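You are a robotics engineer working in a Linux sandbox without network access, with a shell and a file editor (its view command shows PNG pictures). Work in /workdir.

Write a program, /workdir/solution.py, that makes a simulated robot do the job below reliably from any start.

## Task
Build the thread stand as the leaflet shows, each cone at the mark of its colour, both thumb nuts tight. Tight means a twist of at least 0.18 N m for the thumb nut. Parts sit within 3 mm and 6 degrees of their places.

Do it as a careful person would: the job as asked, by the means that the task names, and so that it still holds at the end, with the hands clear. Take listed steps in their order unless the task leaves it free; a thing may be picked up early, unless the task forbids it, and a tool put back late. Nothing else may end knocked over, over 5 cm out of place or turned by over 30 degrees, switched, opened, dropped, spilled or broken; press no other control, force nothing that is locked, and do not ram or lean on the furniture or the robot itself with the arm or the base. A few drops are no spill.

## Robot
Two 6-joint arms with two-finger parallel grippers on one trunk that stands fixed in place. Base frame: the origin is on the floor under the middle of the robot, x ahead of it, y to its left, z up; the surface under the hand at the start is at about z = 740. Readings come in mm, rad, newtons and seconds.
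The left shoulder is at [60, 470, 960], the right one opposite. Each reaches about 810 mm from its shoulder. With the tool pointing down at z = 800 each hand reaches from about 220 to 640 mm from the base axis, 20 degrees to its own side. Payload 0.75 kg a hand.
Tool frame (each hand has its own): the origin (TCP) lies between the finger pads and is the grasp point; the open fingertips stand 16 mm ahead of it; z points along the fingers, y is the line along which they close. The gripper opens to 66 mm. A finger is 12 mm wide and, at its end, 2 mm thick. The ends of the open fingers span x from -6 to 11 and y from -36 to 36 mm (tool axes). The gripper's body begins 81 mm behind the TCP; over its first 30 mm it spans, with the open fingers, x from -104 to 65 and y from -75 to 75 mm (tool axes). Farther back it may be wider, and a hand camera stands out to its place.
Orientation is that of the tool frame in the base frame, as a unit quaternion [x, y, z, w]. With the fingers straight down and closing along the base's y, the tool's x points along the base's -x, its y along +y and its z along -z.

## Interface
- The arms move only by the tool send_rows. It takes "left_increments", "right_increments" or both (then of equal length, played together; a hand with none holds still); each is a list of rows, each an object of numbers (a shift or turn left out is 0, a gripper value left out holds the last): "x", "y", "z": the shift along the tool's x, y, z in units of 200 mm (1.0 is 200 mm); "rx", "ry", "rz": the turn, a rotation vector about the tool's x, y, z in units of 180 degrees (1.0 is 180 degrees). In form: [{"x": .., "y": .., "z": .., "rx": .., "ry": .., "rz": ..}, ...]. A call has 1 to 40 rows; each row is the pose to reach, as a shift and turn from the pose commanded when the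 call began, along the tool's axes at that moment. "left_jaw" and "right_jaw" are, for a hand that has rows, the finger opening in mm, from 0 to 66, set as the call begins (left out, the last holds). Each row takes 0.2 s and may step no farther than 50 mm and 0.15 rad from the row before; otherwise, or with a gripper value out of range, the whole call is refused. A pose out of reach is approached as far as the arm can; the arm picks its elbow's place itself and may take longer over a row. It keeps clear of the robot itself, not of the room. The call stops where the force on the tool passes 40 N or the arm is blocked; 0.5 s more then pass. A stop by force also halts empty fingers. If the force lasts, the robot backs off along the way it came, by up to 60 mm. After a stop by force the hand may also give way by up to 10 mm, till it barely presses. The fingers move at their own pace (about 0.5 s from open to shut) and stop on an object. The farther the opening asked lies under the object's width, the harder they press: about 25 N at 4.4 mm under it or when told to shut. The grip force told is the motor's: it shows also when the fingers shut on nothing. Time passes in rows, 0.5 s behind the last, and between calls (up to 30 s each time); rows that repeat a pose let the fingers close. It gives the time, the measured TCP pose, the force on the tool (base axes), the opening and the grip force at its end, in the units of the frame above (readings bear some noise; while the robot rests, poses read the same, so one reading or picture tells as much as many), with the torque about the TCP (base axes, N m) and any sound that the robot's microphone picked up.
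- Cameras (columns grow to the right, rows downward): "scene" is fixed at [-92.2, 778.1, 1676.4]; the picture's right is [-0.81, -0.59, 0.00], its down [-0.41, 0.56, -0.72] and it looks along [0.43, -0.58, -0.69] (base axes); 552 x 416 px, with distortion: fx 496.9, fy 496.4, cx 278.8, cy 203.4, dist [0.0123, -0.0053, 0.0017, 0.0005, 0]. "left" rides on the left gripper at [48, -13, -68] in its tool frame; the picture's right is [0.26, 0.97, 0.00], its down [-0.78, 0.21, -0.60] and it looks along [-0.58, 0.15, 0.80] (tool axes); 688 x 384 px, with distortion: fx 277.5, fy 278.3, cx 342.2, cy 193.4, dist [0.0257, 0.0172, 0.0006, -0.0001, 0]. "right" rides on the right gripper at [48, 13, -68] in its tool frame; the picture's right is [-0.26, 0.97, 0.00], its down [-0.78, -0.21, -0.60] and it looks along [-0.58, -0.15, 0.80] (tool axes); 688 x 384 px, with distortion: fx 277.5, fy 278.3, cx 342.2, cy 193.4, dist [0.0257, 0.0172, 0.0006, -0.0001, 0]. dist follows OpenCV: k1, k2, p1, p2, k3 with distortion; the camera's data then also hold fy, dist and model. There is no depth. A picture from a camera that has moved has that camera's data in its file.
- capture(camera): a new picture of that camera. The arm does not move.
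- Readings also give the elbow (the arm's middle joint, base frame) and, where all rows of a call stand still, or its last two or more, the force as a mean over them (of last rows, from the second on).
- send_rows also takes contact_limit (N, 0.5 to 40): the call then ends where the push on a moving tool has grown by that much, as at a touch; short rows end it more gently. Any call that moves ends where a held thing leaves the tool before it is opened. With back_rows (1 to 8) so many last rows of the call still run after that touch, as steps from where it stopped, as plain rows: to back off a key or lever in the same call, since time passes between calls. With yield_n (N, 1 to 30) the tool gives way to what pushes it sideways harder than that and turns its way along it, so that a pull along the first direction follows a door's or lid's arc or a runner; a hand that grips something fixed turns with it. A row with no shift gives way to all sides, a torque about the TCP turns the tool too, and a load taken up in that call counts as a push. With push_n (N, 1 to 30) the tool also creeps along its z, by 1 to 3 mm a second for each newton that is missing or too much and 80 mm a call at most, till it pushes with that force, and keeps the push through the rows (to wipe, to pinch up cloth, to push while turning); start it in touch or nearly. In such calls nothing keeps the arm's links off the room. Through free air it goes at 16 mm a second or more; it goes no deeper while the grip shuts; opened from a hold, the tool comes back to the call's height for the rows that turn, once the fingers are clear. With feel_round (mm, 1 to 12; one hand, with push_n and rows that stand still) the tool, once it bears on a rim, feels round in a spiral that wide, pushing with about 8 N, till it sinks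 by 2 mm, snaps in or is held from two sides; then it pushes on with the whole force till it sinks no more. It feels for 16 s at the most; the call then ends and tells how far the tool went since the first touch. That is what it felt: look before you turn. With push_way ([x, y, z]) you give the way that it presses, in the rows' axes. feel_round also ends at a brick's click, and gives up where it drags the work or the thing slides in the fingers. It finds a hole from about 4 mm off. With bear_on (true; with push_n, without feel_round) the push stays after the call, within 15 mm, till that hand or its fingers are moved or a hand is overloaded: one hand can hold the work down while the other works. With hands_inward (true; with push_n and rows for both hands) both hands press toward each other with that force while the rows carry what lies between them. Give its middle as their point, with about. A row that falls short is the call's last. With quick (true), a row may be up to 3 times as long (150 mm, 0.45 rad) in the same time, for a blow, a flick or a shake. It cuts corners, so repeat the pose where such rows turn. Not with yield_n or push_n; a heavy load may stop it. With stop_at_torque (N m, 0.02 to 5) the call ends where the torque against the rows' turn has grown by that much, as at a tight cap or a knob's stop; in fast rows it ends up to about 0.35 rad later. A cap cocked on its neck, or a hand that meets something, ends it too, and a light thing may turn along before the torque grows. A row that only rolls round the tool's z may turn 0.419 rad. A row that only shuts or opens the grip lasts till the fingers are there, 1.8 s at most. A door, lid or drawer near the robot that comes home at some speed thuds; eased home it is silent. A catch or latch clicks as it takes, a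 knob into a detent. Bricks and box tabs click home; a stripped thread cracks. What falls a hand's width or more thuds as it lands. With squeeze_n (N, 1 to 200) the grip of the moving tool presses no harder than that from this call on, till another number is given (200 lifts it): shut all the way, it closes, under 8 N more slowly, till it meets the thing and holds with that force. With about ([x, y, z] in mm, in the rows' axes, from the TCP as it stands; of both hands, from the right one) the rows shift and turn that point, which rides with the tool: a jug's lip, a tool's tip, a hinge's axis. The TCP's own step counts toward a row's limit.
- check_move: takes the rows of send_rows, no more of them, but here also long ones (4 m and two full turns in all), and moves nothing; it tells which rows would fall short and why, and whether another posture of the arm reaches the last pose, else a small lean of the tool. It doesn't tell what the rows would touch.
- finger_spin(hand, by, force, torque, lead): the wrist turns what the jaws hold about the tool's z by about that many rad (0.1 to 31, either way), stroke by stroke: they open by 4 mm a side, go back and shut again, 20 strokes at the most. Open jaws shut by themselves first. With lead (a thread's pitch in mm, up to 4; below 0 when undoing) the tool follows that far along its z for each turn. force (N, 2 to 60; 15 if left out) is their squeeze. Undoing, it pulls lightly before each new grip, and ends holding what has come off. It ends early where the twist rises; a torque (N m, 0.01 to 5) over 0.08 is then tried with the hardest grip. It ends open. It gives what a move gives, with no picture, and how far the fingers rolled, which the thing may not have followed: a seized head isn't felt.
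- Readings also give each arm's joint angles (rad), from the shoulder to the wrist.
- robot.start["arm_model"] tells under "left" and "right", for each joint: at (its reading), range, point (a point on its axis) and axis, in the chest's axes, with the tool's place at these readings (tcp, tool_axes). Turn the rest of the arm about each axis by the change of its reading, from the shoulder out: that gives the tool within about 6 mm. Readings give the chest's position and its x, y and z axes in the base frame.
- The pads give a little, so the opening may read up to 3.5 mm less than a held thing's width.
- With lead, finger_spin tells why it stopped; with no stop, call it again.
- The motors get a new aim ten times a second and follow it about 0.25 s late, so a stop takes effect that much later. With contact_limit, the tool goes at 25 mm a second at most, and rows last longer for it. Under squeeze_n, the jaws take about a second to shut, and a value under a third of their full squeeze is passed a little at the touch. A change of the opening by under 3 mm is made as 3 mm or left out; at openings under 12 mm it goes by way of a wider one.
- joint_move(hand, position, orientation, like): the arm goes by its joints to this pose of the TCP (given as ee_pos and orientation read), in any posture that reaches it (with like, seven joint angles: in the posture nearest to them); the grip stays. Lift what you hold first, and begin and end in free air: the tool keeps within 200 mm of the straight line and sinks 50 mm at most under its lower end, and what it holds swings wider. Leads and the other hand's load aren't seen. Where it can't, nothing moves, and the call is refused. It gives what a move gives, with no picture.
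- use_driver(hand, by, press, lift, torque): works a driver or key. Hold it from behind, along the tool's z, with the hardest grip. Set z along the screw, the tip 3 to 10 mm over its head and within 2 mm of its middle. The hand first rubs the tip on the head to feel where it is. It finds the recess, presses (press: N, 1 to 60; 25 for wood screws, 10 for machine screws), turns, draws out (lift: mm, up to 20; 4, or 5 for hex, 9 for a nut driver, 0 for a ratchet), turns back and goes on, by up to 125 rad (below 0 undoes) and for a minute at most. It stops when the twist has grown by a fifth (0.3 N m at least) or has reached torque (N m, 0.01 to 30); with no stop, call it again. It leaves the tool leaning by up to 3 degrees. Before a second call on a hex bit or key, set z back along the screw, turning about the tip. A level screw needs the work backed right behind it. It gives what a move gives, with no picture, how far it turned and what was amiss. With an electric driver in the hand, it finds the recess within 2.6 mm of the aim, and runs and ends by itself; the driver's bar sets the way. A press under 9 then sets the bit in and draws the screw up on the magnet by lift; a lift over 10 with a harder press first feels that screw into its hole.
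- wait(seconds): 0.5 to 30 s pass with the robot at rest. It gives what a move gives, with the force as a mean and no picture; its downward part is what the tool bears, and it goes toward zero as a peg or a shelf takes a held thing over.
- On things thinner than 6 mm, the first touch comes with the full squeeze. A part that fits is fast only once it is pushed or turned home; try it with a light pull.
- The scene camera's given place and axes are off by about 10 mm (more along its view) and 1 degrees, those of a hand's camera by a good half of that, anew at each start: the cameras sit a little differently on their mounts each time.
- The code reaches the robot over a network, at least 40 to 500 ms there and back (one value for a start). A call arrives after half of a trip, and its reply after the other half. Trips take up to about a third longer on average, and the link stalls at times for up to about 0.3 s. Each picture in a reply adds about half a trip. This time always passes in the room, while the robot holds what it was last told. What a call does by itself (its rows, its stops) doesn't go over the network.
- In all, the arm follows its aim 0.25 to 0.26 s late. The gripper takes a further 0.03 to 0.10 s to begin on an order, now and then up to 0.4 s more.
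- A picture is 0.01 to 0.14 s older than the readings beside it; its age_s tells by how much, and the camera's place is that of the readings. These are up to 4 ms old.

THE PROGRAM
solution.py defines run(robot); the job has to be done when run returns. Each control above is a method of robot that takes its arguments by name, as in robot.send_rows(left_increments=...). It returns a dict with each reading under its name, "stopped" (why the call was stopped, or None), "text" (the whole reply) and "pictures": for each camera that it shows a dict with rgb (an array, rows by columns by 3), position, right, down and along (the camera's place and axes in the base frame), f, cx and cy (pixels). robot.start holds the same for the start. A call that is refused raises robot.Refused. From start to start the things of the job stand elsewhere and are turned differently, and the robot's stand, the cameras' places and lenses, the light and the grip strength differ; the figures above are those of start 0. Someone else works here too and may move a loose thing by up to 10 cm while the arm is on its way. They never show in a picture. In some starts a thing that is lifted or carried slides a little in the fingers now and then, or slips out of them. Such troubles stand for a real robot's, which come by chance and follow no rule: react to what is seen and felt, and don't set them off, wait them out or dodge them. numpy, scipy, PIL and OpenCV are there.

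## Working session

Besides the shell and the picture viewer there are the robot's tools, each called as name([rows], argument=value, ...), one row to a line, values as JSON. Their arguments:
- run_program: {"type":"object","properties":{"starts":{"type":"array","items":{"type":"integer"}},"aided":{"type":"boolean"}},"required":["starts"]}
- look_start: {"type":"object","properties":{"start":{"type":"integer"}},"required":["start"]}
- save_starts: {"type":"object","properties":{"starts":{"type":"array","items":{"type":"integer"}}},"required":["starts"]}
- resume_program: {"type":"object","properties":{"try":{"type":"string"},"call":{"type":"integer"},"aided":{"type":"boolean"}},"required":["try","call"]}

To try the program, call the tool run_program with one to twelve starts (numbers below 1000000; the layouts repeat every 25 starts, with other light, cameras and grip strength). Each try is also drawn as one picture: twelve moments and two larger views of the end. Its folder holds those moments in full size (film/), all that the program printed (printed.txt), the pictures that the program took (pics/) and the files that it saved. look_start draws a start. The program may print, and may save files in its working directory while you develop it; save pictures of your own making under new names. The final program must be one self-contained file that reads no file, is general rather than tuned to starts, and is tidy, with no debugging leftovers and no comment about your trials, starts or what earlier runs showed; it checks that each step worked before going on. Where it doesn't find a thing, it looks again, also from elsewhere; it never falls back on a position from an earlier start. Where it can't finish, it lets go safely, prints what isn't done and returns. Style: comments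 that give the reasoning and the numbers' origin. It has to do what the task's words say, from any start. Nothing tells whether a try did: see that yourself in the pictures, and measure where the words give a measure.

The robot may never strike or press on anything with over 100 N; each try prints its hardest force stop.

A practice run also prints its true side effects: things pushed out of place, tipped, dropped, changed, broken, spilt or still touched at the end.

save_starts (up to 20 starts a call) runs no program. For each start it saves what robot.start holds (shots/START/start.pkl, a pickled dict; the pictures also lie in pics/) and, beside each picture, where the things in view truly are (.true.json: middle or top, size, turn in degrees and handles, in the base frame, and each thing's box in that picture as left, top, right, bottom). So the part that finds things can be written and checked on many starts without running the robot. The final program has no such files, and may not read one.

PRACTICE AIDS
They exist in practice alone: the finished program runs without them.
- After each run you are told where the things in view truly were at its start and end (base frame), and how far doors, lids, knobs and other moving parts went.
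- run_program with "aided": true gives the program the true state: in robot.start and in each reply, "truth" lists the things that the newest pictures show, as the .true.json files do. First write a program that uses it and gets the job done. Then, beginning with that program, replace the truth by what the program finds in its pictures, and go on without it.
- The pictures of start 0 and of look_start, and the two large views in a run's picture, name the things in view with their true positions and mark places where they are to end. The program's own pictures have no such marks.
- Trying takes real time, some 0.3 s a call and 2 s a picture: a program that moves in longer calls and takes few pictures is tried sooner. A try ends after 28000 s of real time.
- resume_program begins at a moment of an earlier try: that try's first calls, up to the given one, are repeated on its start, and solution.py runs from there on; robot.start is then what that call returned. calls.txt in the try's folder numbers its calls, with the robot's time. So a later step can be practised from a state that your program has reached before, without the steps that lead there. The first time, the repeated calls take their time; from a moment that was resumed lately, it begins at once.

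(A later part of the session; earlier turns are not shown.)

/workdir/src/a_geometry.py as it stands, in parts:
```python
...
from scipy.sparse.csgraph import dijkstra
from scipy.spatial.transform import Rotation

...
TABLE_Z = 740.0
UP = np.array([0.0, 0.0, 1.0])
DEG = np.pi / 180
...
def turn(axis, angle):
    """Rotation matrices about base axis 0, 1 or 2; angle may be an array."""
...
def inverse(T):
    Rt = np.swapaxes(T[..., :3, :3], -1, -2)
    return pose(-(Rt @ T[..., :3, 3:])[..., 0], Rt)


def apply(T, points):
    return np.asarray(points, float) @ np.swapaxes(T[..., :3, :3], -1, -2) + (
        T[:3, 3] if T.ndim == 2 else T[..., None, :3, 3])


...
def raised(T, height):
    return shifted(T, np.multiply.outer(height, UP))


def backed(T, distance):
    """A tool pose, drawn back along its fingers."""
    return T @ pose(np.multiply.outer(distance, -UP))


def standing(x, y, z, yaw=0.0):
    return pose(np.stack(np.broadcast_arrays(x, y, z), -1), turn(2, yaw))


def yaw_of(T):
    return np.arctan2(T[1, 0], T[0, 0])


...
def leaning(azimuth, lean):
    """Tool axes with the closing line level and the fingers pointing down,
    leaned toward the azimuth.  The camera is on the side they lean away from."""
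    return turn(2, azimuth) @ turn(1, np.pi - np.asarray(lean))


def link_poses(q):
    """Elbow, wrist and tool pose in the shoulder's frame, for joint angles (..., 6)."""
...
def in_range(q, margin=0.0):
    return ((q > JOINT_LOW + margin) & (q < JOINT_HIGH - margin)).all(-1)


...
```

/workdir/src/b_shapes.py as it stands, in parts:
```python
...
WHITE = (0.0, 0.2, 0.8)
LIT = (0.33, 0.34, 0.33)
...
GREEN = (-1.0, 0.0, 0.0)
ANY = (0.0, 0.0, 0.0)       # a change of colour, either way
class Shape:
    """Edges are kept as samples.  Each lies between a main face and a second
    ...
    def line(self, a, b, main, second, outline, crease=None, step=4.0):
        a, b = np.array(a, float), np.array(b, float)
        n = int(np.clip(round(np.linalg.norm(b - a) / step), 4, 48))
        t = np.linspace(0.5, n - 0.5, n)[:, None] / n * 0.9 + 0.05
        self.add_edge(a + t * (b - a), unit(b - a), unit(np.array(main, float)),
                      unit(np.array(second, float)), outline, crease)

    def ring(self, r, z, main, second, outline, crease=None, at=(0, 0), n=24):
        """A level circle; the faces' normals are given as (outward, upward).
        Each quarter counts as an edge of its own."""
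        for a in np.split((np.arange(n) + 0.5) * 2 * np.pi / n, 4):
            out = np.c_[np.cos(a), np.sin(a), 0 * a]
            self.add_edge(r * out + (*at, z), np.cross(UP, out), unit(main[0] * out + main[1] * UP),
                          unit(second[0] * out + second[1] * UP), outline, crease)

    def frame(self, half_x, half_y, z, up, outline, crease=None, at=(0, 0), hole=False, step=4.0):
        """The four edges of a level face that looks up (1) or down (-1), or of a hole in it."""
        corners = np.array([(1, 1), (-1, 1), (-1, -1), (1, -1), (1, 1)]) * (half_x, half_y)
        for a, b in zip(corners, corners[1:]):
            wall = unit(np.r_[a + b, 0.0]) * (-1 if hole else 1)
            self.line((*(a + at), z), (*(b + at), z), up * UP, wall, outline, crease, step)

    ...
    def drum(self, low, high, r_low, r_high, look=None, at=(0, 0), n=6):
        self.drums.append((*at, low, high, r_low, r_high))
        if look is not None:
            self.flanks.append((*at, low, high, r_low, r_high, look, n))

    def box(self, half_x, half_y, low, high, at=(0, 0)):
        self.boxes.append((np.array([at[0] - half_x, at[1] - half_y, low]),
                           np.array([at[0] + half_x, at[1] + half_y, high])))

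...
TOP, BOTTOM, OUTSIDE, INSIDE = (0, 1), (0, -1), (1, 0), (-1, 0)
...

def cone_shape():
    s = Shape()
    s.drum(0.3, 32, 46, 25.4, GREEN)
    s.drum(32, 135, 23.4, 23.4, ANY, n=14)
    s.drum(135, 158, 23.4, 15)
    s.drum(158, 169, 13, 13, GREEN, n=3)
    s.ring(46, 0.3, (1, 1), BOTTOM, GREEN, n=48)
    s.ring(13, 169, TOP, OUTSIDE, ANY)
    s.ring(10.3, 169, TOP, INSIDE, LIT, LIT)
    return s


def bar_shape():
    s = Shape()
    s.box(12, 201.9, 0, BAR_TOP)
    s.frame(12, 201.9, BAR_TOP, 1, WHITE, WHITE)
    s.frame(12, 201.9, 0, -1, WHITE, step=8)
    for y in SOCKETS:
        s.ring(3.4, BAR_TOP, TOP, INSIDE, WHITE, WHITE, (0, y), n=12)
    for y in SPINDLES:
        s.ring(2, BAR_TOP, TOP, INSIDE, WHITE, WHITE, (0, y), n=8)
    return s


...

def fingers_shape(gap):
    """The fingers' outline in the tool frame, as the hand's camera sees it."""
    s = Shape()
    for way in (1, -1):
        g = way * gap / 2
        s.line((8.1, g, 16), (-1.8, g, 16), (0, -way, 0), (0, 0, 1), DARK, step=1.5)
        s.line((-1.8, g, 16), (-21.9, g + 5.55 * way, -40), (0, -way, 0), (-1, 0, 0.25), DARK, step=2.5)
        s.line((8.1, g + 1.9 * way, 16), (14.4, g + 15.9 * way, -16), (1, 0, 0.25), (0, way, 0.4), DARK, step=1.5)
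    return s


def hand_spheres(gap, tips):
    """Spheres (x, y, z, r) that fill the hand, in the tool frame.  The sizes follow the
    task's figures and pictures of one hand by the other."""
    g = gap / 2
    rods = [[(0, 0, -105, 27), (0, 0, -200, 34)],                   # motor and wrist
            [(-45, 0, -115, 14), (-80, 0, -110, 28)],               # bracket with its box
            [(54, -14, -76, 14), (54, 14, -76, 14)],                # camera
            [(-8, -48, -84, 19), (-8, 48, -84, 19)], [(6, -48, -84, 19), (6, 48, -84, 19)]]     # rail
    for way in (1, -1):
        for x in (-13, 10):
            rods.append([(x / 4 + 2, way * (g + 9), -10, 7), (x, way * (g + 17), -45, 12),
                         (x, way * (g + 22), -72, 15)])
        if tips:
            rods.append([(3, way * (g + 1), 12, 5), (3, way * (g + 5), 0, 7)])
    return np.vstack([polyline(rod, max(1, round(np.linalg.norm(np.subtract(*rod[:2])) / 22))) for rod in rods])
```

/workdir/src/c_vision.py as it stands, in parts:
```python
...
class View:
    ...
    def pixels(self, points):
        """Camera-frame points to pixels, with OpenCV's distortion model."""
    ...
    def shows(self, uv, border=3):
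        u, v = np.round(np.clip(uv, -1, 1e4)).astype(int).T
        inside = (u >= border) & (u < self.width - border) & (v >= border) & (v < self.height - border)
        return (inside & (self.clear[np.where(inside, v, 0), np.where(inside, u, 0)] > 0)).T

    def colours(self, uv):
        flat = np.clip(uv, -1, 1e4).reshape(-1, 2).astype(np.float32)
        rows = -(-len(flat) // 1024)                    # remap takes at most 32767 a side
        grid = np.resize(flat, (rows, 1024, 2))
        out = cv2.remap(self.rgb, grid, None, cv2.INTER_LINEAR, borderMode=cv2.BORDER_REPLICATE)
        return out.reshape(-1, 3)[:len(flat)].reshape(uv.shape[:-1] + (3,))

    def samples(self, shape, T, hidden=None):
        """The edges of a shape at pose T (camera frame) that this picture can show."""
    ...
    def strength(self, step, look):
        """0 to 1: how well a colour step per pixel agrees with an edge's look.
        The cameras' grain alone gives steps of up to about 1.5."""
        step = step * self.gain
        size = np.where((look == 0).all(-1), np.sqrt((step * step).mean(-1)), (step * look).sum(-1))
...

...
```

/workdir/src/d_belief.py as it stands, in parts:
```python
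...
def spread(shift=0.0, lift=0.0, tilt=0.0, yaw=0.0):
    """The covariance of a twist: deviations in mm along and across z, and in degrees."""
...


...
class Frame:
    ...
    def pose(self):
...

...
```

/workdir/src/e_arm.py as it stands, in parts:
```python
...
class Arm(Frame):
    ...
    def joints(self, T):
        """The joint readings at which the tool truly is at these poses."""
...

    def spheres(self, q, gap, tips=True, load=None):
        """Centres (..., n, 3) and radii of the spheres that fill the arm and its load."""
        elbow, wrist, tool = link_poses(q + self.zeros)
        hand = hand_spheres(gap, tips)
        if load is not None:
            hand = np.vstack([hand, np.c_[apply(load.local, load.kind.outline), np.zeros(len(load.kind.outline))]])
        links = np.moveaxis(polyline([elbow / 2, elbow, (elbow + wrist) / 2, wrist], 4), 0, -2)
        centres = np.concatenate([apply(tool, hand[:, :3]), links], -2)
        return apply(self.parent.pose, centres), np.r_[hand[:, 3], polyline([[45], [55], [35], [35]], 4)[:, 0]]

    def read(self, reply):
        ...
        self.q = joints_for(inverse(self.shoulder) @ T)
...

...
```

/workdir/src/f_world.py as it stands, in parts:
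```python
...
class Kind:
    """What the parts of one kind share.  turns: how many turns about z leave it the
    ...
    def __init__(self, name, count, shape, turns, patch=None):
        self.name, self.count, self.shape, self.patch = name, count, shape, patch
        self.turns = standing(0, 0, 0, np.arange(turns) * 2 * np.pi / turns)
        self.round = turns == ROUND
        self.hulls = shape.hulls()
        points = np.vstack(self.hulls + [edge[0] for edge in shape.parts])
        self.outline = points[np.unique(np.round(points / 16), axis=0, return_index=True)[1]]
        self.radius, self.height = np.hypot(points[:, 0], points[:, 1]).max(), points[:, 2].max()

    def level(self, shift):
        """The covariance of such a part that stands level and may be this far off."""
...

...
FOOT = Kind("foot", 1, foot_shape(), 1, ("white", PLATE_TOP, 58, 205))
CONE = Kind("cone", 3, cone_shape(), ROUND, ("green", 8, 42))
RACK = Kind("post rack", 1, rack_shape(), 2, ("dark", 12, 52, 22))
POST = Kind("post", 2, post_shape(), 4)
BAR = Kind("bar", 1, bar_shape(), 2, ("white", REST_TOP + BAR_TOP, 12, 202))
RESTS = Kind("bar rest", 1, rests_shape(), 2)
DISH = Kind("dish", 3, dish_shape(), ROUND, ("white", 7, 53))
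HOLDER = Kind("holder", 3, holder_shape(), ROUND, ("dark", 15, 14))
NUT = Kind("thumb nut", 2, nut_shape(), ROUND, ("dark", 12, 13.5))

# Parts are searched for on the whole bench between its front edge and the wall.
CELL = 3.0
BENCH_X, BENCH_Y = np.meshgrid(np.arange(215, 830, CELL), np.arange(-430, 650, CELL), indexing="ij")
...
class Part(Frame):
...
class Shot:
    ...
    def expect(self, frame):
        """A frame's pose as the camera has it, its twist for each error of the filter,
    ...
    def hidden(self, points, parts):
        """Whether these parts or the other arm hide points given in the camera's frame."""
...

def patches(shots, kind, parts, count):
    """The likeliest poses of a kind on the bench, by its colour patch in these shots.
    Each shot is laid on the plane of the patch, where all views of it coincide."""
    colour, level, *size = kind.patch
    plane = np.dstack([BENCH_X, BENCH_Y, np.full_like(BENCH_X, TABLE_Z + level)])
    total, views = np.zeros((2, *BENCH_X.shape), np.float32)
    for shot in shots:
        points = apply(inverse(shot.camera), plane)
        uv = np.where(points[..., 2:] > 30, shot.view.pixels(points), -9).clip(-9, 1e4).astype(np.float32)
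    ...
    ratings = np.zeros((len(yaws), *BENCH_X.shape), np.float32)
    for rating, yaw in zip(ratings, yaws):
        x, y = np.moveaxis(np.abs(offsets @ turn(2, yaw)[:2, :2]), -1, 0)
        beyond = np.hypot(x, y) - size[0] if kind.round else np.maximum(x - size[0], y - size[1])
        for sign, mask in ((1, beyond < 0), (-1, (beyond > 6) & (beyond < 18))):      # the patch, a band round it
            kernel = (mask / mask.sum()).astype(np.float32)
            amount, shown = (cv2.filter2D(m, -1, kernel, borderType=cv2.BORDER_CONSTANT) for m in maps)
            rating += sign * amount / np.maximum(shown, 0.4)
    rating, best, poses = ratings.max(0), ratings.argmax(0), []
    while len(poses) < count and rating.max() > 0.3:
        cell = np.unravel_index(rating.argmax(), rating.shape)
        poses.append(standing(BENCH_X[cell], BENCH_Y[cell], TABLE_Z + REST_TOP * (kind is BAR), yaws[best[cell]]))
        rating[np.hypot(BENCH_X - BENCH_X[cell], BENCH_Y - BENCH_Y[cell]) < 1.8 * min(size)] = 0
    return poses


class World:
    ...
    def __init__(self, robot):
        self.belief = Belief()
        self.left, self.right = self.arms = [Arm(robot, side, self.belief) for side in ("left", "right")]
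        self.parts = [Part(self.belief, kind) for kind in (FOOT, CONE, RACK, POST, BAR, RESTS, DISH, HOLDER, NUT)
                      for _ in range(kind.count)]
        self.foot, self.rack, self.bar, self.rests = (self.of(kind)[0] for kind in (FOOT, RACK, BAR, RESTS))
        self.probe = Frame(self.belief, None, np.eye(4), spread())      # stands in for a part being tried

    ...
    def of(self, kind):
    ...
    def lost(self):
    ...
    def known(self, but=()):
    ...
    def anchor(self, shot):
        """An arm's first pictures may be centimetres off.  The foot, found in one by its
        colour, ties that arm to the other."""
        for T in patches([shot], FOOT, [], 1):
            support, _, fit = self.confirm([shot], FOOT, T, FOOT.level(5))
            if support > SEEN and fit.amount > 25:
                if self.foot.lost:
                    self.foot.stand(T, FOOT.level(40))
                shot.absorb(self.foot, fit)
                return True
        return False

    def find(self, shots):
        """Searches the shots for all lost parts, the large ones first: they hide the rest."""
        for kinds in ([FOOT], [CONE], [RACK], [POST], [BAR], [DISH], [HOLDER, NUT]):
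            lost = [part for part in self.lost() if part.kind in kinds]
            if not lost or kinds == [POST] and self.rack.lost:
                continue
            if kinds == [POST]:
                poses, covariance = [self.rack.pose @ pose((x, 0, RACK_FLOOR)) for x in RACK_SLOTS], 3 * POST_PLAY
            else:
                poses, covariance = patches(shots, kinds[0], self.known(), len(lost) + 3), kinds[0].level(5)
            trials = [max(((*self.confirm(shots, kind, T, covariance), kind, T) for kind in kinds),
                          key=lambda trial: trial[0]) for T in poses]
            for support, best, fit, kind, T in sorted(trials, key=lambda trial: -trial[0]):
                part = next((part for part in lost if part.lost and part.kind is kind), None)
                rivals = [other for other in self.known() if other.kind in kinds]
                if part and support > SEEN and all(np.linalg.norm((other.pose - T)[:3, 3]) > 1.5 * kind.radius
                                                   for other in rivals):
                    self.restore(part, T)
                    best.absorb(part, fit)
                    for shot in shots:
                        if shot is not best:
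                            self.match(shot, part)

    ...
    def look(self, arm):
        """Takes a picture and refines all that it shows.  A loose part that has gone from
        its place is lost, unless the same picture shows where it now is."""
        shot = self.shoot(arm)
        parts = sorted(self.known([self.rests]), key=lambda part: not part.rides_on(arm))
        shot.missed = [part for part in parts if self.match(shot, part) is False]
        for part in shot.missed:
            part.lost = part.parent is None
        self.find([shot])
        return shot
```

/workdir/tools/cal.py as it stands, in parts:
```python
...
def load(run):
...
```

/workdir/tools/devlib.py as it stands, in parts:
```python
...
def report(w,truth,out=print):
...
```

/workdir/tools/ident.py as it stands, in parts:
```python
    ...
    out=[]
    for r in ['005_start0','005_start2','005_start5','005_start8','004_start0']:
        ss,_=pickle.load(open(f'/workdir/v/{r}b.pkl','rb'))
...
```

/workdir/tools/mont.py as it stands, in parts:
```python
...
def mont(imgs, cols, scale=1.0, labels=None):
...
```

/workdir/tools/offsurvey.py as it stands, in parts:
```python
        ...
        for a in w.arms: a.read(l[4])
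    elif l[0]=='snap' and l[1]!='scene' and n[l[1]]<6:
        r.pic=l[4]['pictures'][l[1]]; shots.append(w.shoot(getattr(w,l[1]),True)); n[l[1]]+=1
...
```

View /workdir/v/a.png

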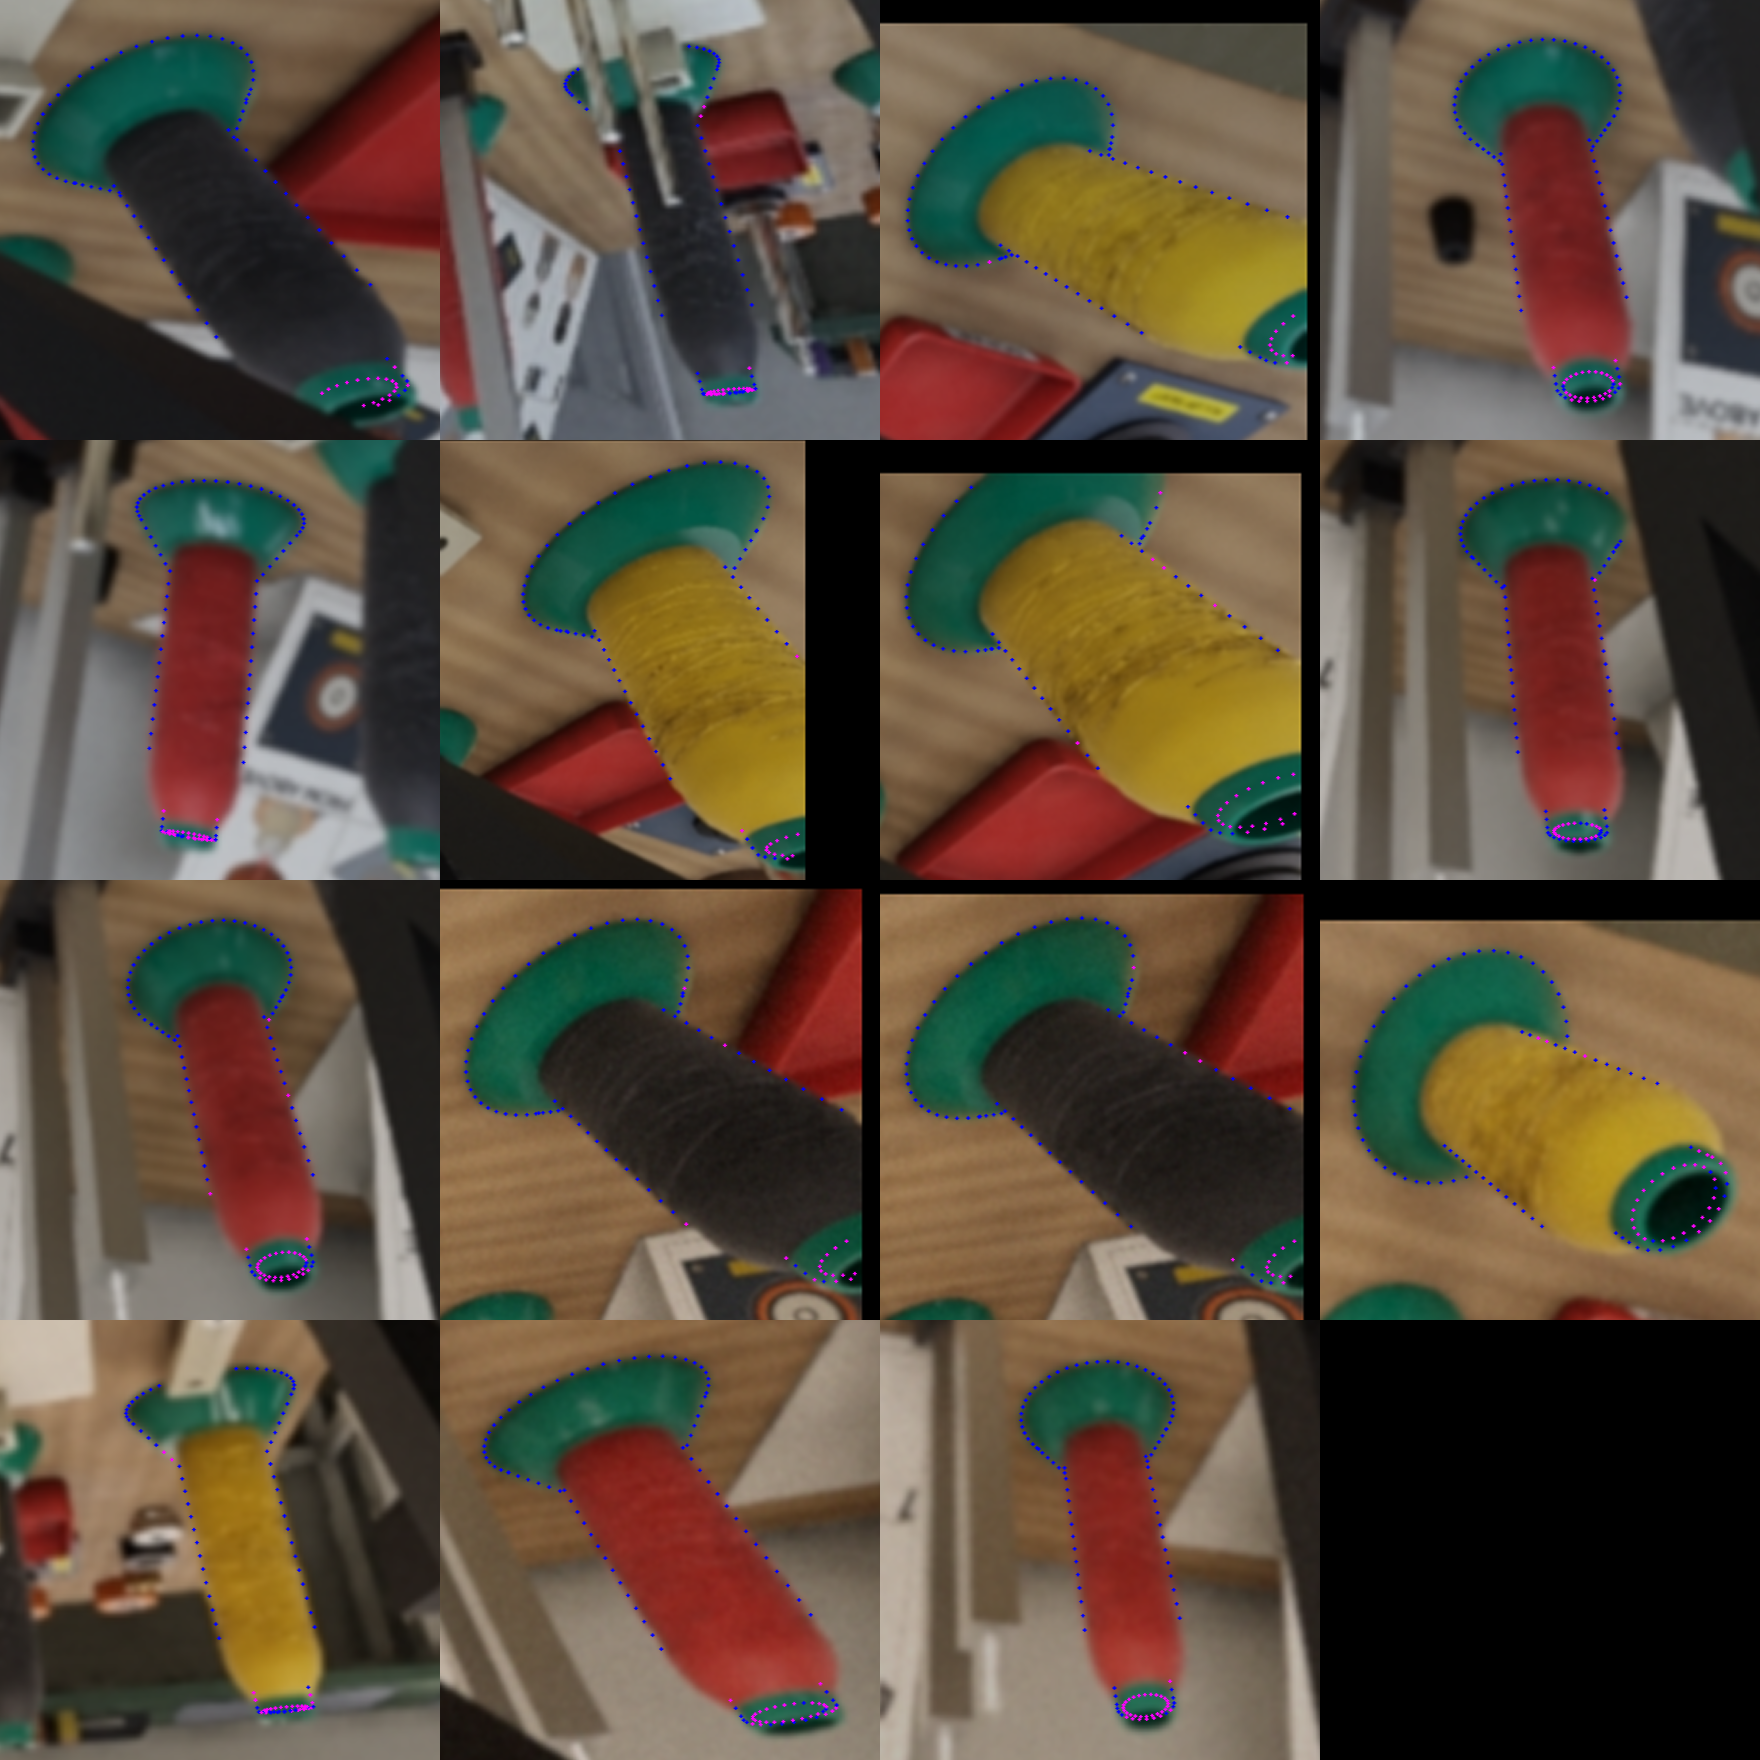

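```bash
cd /workdir && cat > /tmp/t.py <<'E'
import sys
data=[]
for run in ('005_start0','005_start8','005_start5'):
    sys.argv=['',run]; exec(open('/workdir/tools/offsurvey.py').read().replace('n[l[1]]<6','n[l[1]]<(13 if l[1]=="left" else 3)').replace('print(','(lambda *a,**k:0)(').replace('report(','(lambda *a,**k:0)('))
    for p in w.of(CONE):
        data+=[(s.view,s.expect(p)[0]) for s in shots if p in s.fits and s.fits[p].amount>18 and s.arm is w.left]
def score(build):
    sh=Shape(); build(sh); t=[]
    for v,T in data:
        s=v.samples(sh,T)
        if s is None: continue
        c=(v.colours(s.uv+.7*s.normal)-v.colours(s.uv-.7*s.normal))/1.4; t+=list(v.strength(c,s.look)[1]/s.depth)
    return np.mean(t)*200 if t else 0
def tune(name,f,rs,zs):
    S=np.array([[score(lambda sh:(f(sh,r,z),sh.drum(32,135,22,22))) for z in zs] for r in rs]); i,j=np.unravel_index(S.argmax(),S.shape); print(name,rs[i],zs[j],S.max())
tune('inner',lambda s,r,z:s.ring(r,z,TOP,INSIDE,LIT,LIT),np.arange(8,12,.5),np.arange(168,177,.5))
tune('outer',lambda s,r,z:s.ring(r,z,TOP,OUTSIDE,ANY),np.arange(10,14,.5),np.arange(168,177,.5))
tune('neck',lambda s,r,z:s.ring(r,z,OUTSIDE,(-1,-.5),ANY),np.arange(12,16,.5),np.arange(160,170,.5))
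tune('waist',lambda s,r,z:s.ring(r,z,OUTSIDE,(-1,-.5),ANY),np.arange(22,26,.5),np.arange(30,38,.5))
tune('body1',lambda s,r,z:(s.ring(1,60,TOP,OUTSIDE,None),s.drum(40,80,r,r,ANY,n=14)),np.arange(22,25,.2),[0])
tune('body2',lambda s,r,z:(s.ring(1,60,TOP,OUTSIDE,None),s.drum(90,135,r,r,ANY,n=14)),np.arange(22,25,.2),[0])
tune('taper',lambda s,r,z:(s.ring(1,60,TOP,OUTSIDE,None),s.drum(148,162,r,z,ANY,n=8)),np.arange(19,24,.5),np.arange(13,19,.5))
E
python /tmp/t.py
```

```text
inner 9.0 174.0 9.080110682495816
outer 10.0 174.5 14.029486586596382
neck 15.5 165.5 7.83076248809733
waist 25.5 30.0 4.537970261567855
body1 23.599999999999994 0 6.389754477636482
body2 23.399999999999995 0 8.267317821577347
taper 22.0 15.0 10.94450102370055
```

```bash
cd /workdir && python - <<'E'
s=open('src/b_shapes.py').read()
a=s.index("def cone_shape"); b=s.index("def bar_shape")
s=s[:a]+'''def cone_shape():
    s = Shape()
    s.drum(0.3, 32, 46, 25.4, GREEN)
    s.drum(32, 141, 23.4, 23.4, ANY, n=14)
    s.drum(141, 164, 23.4, 15)
    s.drum(164, 174, 13.5, 11.3, GREEN, n=3)
    s.ring(46, 0.3, (1, 1), BOTTOM, GREEN, n=48)
    s.ring(9.2, 173.7, TOP, INSIDE, LIT, LIT, n=16)
    return s


'''+s[b:]
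open('src/b_shapes.py','w').write(s)
E
cat > /tmp/t.py <<'E'
import sys
ims=[]
for run in ('005_start0','005_start8','005_start5','005_start2'):
    sys.argv=['',run]; exec(open('/workdir/tools/offsurvey.py').read().replace('print(','(lambda *a,**k:0)(').replace('report(','(lambda *a,**k:0)('))
    print(run,w.foot.pose[:3,3])
    # ortho view of the table and of the leaflet plane
    def ortho(P):
        st=[]
        for s in shots:
            p=apply(inverse(s.camera),P); uv=s.view.pixels(p); ok=s.view.shows(uv)&(p[...,2]>30); c=s.view.colours(uv)*s.view.gain; c[~ok]=np.nan; st.append(c)
        return np.clip(np.nan_to_num(np.nanmedian(st,0)),0,255).astype(np.uint8)[:,:,::-1].copy()
    X,Y=np.meshgrid(np.arange(900,200,-1.25),w.foot.pose[1,3]+np.arange(650,-550,-1.25),indexing='ij'); im=ortho(np.dstack([X,Y,0*X+740]))
    for x in range(200,900,100): cv2.line(im,(0,int((900-x)/1.25)),(2000,int((900-x)/1.25)),(255,0,0),1); cv2.putText(im,str(x),(2,int((900-x)/1.25)-2),0,.4,(0,255,255))
    for y in range(-500,700,100): cv2.line(im,(int((650-y)/1.25),0),(int((650-y)/1.25),2000),(255,0,0),1); cv2.putText(im,str(y),(int((650-y)/1.25),12),0,.4,(0,255,255))
    ims.append(im)
cv2.imwrite('/workdir/v/a.png',mont(ims,2,1))
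E
python /tmp/t.py 2>&1 | grep -v -i warn
```

```text
  return np.clip(np.nan_to_num(np.nanmedian(st,0)),0,255).astype(np.uint8)[:,:,::-1].copy()
005_start0 [443.08  75.95 740.02]
005_start8 [445.31  67.3  739.97]
005_start5 [445.07 111.47 740.  ]
005_start2 [433.4  113.9  740.05]
```

View /workdir/v/a.png

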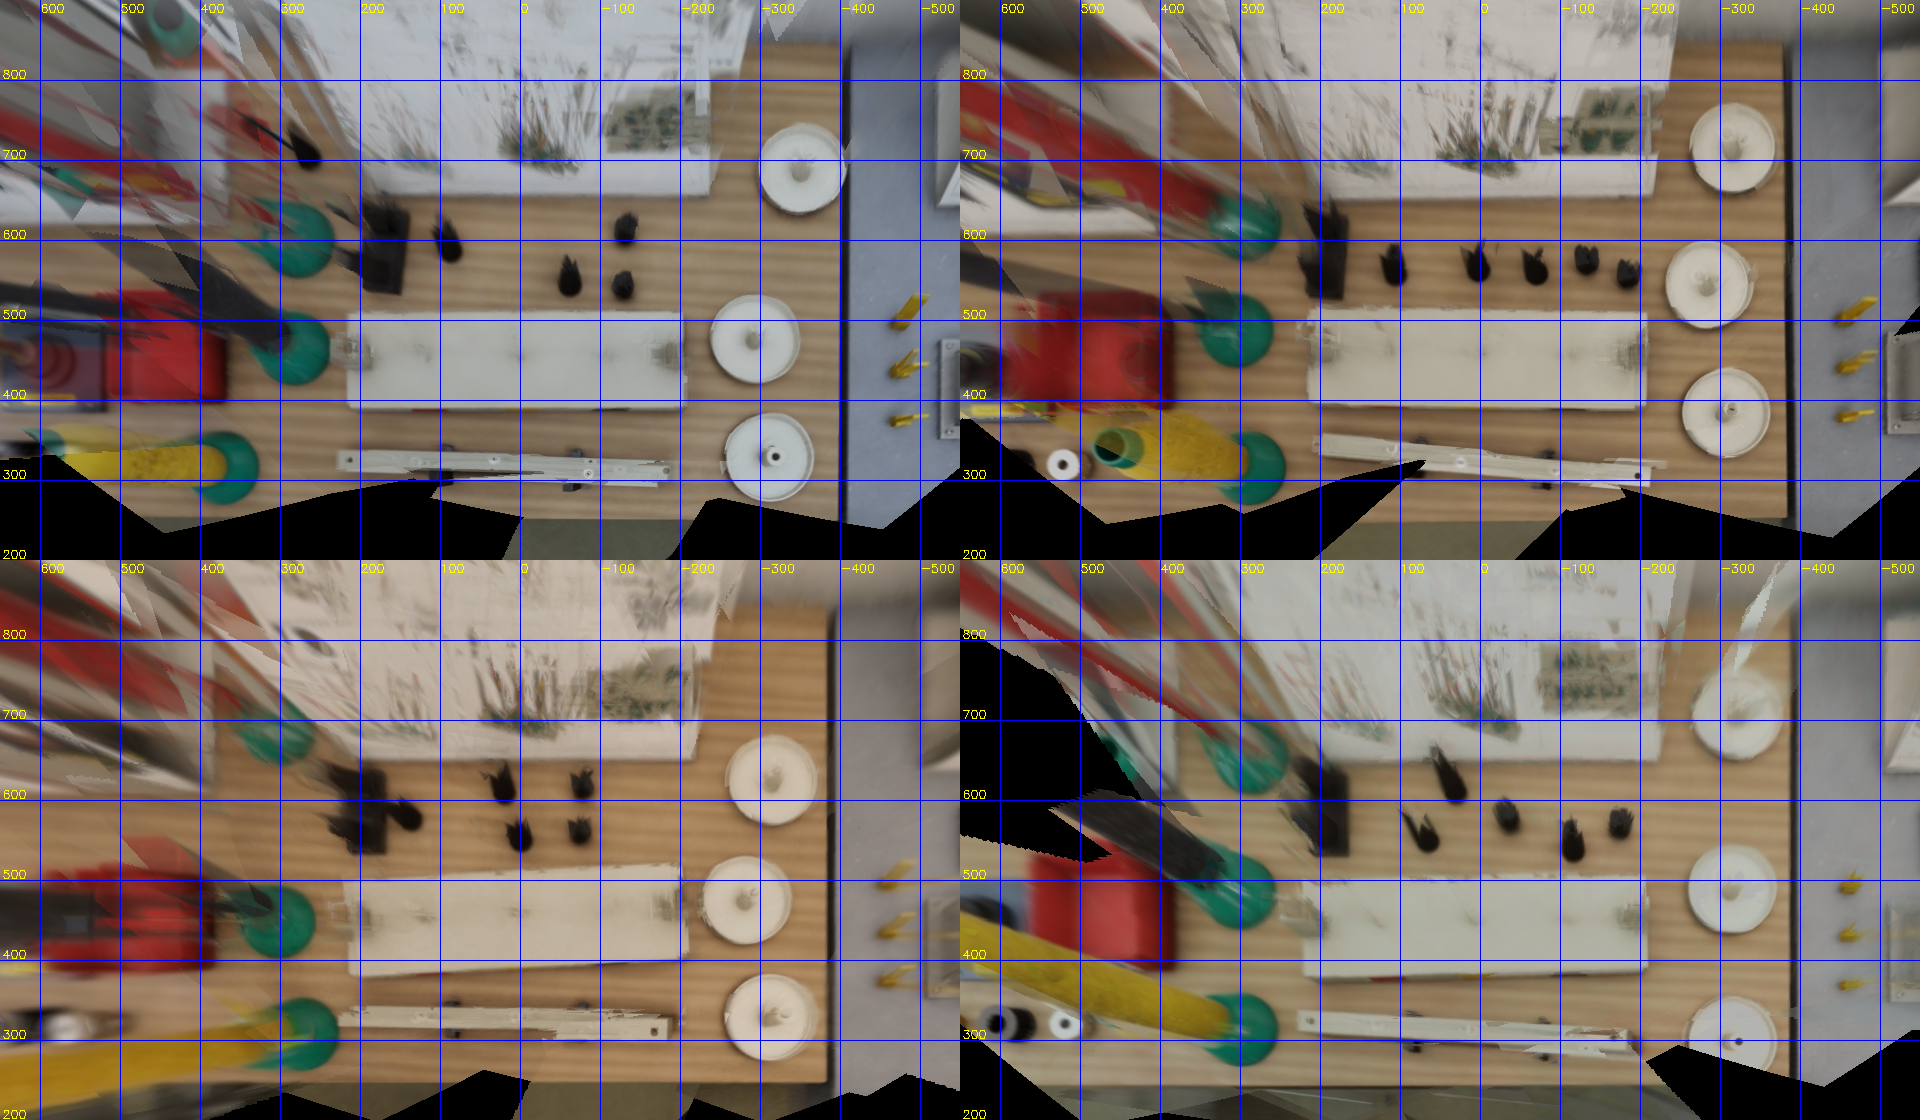

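```bash
cd /workdir && cat > /tmp/t.py <<'E'
import sys
def sheet(hw,lean,L,x0=0):
    s=Shape(); n=(-np.cos(lean),0,np.sin(lean)); top=np.array([np.sin(lean),0,np.cos(lean)])*L
    s.line((0,-hw,1),(0,hw,1),n,(0,0,-1),WHITE,step=10)
    for w in(1,-1): s.line((0,w*hw,1),top+(0,w*hw,0),n,(0.2,w,0),ANY,ANY,step=10)
    s.line(top+(0,-hw,0),top+(0,hw,0),n,(0.5,0,1),ANY,ANY,step=10)
    return s
from scipy.optimize import minimize
for run,y0 in (('005_start0',51),('005_start8',57),('005_start5',102),('005_start2',101)):
    sys.argv=['',run]; exec(open('/workdir/tools/offsurvey.py').read().replace('print(','(lambda *a,**k:0)(').replace('report(','(lambda *a,**k:0)('))
    def sc(p,wd):
        sh=sheet(p[3],p[4]*DEG,p[5]); t=0
        for s in shots:
            S=s.view.samples(sh,inverse(s.camera)@standing(p[0],p[1],740,p[2]*DEG),lambda P:s.hidden(P,w.known()))
            if S is None: continue
            c=(s.view.colours(S.uv+wd*S.normal)-s.view.colours(S.uv-wd*S.normal))/2; t+=np.minimum(s.view.strength(c,S.look)[1],15).sum()
        return -t
    p=np.array([650,y0,0,210,25,320.])
    for wd,st in((4,1),(2,.5),(1,.2)):
        for it in range(2):
          for k,d in enumerate([2,2,.3,2,1.5,8]):
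            c=[p+np.eye(6)[k]*d*st*j for j in range(-4,5)]; p=min(c,key=lambda p:sc(p,wd))
    print(run,p,w.foot.pose[:3,3],yaw_of(w.foot.pose)/DEG)
E
python /tmp/t.py 2>&1 | grep -v -i warn
```

```text
005_start0 [654.8  49.8  -0.6 209.2  26.8 296. ] [443.08  75.95 740.02] 0.1922684345142044
005_start8 [650.    62.4    0.66 209.6   28.6  296.  ] [445.31  67.3  739.97] -0.6566436928830315
005_start5 [650.2 103.4   0.  209.4  28.  300. ] [445.07 111.47 740.  ] 3.132737386738806
005_start2 [650.   102.    -0.06 210.4   26.95 299.2 ] [433.4  113.9  740.05] 1.7002676169325477
```

```bash
cd /workdir && python - <<'E'
s=open('src/b_shapes.py').read()
a=s.index("def fingers_shape"); 
s=s[:a]+'''def leaflet_shape():
    """An A3 sheet that leans back by 28 degrees from its lower edge; its body is a stair."""
    s = Shape()
    face, top = turn(1, 28 * DEG) @ (-1, 0, 0), turn(1, 28 * DEG) @ (0, 0, 297)
    s.line((0, -210, 1), (0, 210, 1), face, -UP, WHITE, step=10)
    for y in (210, -210):
        s.line((0, y, 1), top / 2 + (0, y, 0), face, (40, y, 0), ANY, ANY, step=10)
    for x, _, z in np.arange(6)[:, None] / 6 * top:
        s.box(80 - x / 2, 210, z, z + top[2] / 6, (82 + x / 2, 0))
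    return s


def surroundings_shape():
    """What to keep clear of, measured from the middle of the leaflet's lower edge."""
    s = Shape()
    for x, y, top in (((-410, 600), (-2000, 2000), 0),          # the bench
                      ((-900, -460), (-2000, 2000), 95),        # the robot's platform
                      ((200, 600), (-2000, 2000), 900),         # the wall
                      ((-265, -115), (385, 540), 30),           # the left neighbour's tray,
                      ((-410, 0), (480, 1500), 40),             # small parts,
                      ((-280, 0), (540, 1500), 140),            # work
                      ((-45, 200), (385, 1500), 300),           # and leaflet
                      ((-410, 200), (-1500, -420), 60),         # the right neighbour's parts
                      ((-20, 200), (-1500, -480), 300)):        # and leaflet
        s.box(np.ptp(x) / 2, np.ptp(y) / 2, -200, top, (np.mean(x), np.mean(y)))
    return s


'''+s[a:]
s=s.replace("def hand_spheres(gap, tips):","def hand_spheres(gap):")
s=s.replace("""        if tips:
            rods.append([(3, way * (g + 1), 12, 5), (3, way * (g + 5), 0, 7)])
""","""        rods.append([(3, way * (g + 1), 15, 0), (3, way * (g + 5), 2, 4)])    # the tips may come close
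""")
open('src/b_shapes.py','w').write(s)

s=open('src/e_arm.py').read()
a=s.index("    def spheres("); b=s.index("        links = ")
s=s[:a]+'''    def spheres(self, q, gap, loaded=False):
        """Centres (..., n, 3) and radii of the spheres that fill the arm, and its load too."""
        elbow, wrist, tool = link_poses(q + self.zeros)
        hand = hand_spheres(gap)
        if loaded and self.load:
            hand = np.vstack([hand, np.pad(apply(self.load.local, self.load.kind.outline), ((0, 0), (0, 1)))])
'''+s[b:]
open('src/e_arm.py','w').write(s)

s=open('src/f_world.py').read()
s=s.replace("""        self.radius, self.height = np.hypot(points[:, 0], points[:, 1]).max(), points[:, 2].max()
""","""        self.radius, self.low, self.high = np.hypot(points[:, 0], points[:, 1]).max(), points.min(0), points.max(0)
""")
s=s.replace("""("dark", 12, 13.5))
""","""("dark", 12, 13.5))
LEAFLET = Kind("leaflet", 1, leaflet_shape(), 1)
SURROUNDINGS = surroundings_shape()
""")
s=s.replace("""        self.parts = [Part(self.belief, kind) for kind in (FOOT, CONE, RACK, POST, BAR, RESTS, DISH, HOLDER, NUT)
                      for _ in range(kind.count)]
        self.foot, self.rack, self.bar, self.rests = (self.of(kind)[0] for kind in (FOOT, RACK, BAR, RESTS))
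""","""        self.parts = [Part(self.belief, kind) for kind in (FOOT, CONE, RACK, POST, BAR, RESTS, DISH, HOLDER, NUT, LEAFLET)
                      for _ in range(kind.count)]
        self.foot, self.rack, self.bar, self.rests, self.leaflet = (
            self.of(kind)[0] for kind in (FOOT, RACK, BAR, RESTS, LEAFLET))
        self.leaflet.stand(standing(650, 105, TABLE_Z), spread(60))     # at the back of the work place
""")
s=s.replace("""                poses, covariance = patches(shots, kinds[0], self.known(), len(lost) + 3), kinds[0].level(5)
""","""                poses = patches(shots, kinds[0], self.known(), self.leaflet.pose, len(lost) + 2)
                covariance = kinds[0].level(5)
""")
s=s.replace("def patches(shots, kind, parts, count):","def patches(shots, kind, parts, bench, count):")
s=s.replace("""    rating, best, poses = ratings.max(0), ratings.argmax(0), []
""","""    free = SURROUNDINGS.distance(apply(inverse(bench), plane.reshape(-1, 3))).reshape(BENCH_X.shape) > 0
    rating, best, poses = ratings.max(0) * free, ratings.argmax(0), []
""")
s=s.replace("patches([shot], FOOT, [], 1)","patches([shot], FOOT, [], self.leaflet.pose, 1)")
s=s.replace("""            part.lost = part.parent is None
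""","""            part.lost = part.parent is None and part is not self.leaflet
""")
open('src/f_world.py','w').write(s)
E
cat > src/g_plan.py <<'E'
# ----------------------------------------------------------------------------
# Planning: grips, free spots, places to look from, and ways between them.
# ----------------------------------------------------------------------------

class Hold:
    """How a kind is gripped: across this width, at one of these heights on its axis and
    with one of these leans (degrees, the best first), reach mm short of the fingertips."""

    def __init__(self, width, opening, reach, heights, leans, lift=25.0, azimuth=0.0):
        self.width, self.opening, self.lift = width, opening, lift
        self.pinch = np.array([3.2, 0.0, 16 - reach])       # the pads' middle line is at x = 3.2
        choices = list(itertools.product(heights, leans))
        self.grips = np.array([pose(height * UP, leaning(azimuth, lean * DEG)) @ pose(-self.pinch)
                               for height, lean in choices])
        self.costs = np.array([abs(height - heights[0]) / 25 + abs(lean - leans[0]) / 10 for height, lean in choices])


# The hand's rail is 67 mm behind the TCP, so over a spindle the hand has to lean.
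HOLDS = {DISH: Hold(21, 44, 6, [13], [30, 25, 35, 40, 45]),
         HOLDER: Hold(28, 46, 6, [10], [25, 10, 15, 20, 30, 35, 40, 45]),
         POST: Hold(16, 40, 12, [135, 110, 160, 185], [40, 30, 50, 55, 60, 65], lift=45),
         CONE: Hold(46.8, 66, 12, [125], [30, 20, 40, 50]),
         BAR: Hold(24, 44, 7, [4], [10, 0, 20, 30], azimuth=np.pi / 2),
         NUT: Hold(27.4, 44, 5, [12], [0, 10, 20, 30, 35, 40, 45])}

APPROACH = 55.0         # the hand comes and goes along its fingers, this far
NARROW, AMPLE = 4.0, 14.0       # the least clearance at a grip, and what is as good as any
JOINT_MM = np.array([450, 450, 350, 120, 150, 80])      # about how far a radian of each joint moves the hand
FOG = Shape()           # where a lost part may be: all the work place, as high as a post
FOG.box(300, 460, 0, 250, (-110, 0))


class Move:
    """A part's way to a goal: by which arm, with which tool pose in the part's frame."""

    def __init__(self, score, arm, part, grip, goal):
        self.score, self.arm, self.part, self.grip, self.goal = score, arm, part, grip, goal


def best_of(moves):
    return max((move for move in moves if move and move.score > -np.inf), key=lambda move: move.score, default=None)


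class Planner(World):
    def __init__(self, robot):
        super().__init__(robot)
        self.random = np.random.default_rng(0)

    def distance(self, points, reach, but=()):
        """From points (n x 3) to the nearest thing; parts count only within reach."""
        free = SURROUNDINGS.distance(apply(inverse(self.leaflet.pose), points))
        for part in self.parts:
            if part not in but:
                local = apply(inverse(part.pose), points)
                near = ((local > part.kind.low - reach) & (local < part.kind.high + reach)).all(1)
                if near.any():
                    free[near] = np.minimum(free[near], part.kind.shape.distance(local[near]))
        return free

    def clearance(self, arm, q, gap, but=(), travelling=False):
        """The arm's least distance to anything, for joint angles (..., 6).  On the
        way its load counts too, and so do the other arm and parts that may be anywhere."""
        centres, radii = arm.spheres(q, gap, travelling)
        points = centres.reshape(-1, 3)
        free = self.distance(points, 70, [*but, arm.load])
        if travelling:
            other = self.other(arm)
            others, sizes = other.spheres(other.q, other.gap)
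            free = np.minimum(free, (cdist(points, others) - sizes).min(1) - 15)
            if any(part.parent is None for part in self.lost()):
                free = np.minimum(free, np.maximum(FOG.distance(apply(inverse(self.leaflet.pose), points)) / 10 + 25, 14))
        return (free.reshape(centres.shape[:-1]) - radii).min(-1)

    def rate(self, arm, kind, stands, grips, rise, but=()):
        """For parts standing at these poses (n) and these grips (m): the score of the best
        of the part's turns, and that turned grip.  The hand has to come in along its
        fingers and go up by rise, with room and well within its joints' ranges."""
        turned = kind.turns @ grips[:, None]
        T = stands[:, None, None] @ turned
        q = arm.joints(np.array([T, backed(T, APPROACH / 2), backed(T, APPROACH), raised(T, rise / 2), raised(T, rise + 12)]))
        possible = in_range(q, 0.04).all(0)
        scores = np.full(possible.shape, -np.inf)
        if possible.any():
            q = q[:, possible]
            room = self.clearance(arm, q, HOLDS[kind].opening, but).min(0)
            strain = (12 * np.maximum(0.6 - q[..., 2], 0) + 12 * np.maximum(0.45 - q[..., 4], 0)
                      + 1.5 * np.abs(q[..., 3]) + 0.7 * np.abs(q[..., 5])).max(0)
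            scores[possible] = np.where(room > NARROW, np.minimum(room, AMPLE) - strain, -np.inf)
        return scores.max(-1), turned[np.arange(len(grips)), scores.argmax(-1)]

    def pick_scores(self, arm, part, but=()):
        """The score and the grip for each way to hold the part where it stands."""
        hold = HOLDS[part.kind]
        scores, grips = self.rate(arm, part.kind, part.pose[None], hold.grips, hold.lift, but)
        low = np.linalg.norm(apply(inverse(hold.grips), part.kind.outline)[..., None, :] - hand_spheres(hold.opening)[:, :3], axis=-1)
        return scores[0] - hold.costs, grips[0]

    def moves(self, part, stands, rise, but=()):
        """For each of these poses, the best single move that takes the part there."""
        hold, found = HOLDS[part.kind], []
        for arm in self.arms:
            picks, grips = self.pick_scores(arm, part, but)
            usable = np.flatnonzero(picks > -np.inf)
            if len(usable):
                scores = self.rate(arm, part.kind, stands, hold.grips[usable], rise, [part, *but])[0]
                scores = np.minimum(scores - hold.costs[usable], picks[usable]) + (scores + picks[usable]) / 10
                found.append([Move(row.max(), arm, part, grips[usable[row.argmax()]], stand)
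                              for row, stand in zip(scores, stands)])
        return [best_of(options) for options in zip(*found)]

    def spots(self, part, count=70):
        """Free places on the bench, within the work place, where the part could stand."""
        x, y = np.meshgrid(np.arange(-385, -20, 12.0), np.arange(-370, 400, 12.0))
        points = apply(self.leaflet.pose, np.c_[x.ravel(), y.ravel(), np.zeros(x.size)])
        points[:, 2] = TABLE_Z
        rim = part.kind.radius * turn(2, np.arange(12) * np.pi / 6)[:, :, 0] + 12 * UP
        room = self.distance((points[:, None] + np.vstack([rim, rim / 2 + 6 * UP, 12 * UP])).reshape(-1, 3), 30, [part])
        points = points[room.reshape(len(points), -1).min(1) > 9]
        return pose(self.random.permutation(points)[:count])

    def relay(self, part, goal, rise):
        """The best move to a spot from which another grip or the other hand can go on."""
        hold, spots = HOLDS[part.kind], self.spots(part, 2000)
        onward = np.full(len(spots), -np.inf)
        for arm in self.arms:
            ends = self.rate(arm, part.kind, goal[None], hold.grips, rise, [part])[0][0] - hold.costs
            usable = np.flatnonzero(ends > -np.inf)
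            if len(usable):
                scores = self.rate(arm, part.kind, spots, hold.grips[usable], hold.lift, [part])[0]
                onward = np.maximum(onward, np.minimum(scores - hold.costs[usable], ends[usable]).max(1))
        moves = self.moves(part, spots[onward > -np.inf], hold.lift)
        for move, score in zip(moves, onward[onward > -np.inf]):
            if move:
                move.score = min(move.score, score)
        return best_of(moves)
E
python - <<'E'
s=open('/workdir/src/a_geometry.py').read()
s=s.replace("from scipy.spatial.transform","from scipy.spatial.distance import cdist\nfrom scipy.spatial.transform")
open('/workdir/src/a_geometry.py','w').write(s)
E
```

```text
(no output)
```

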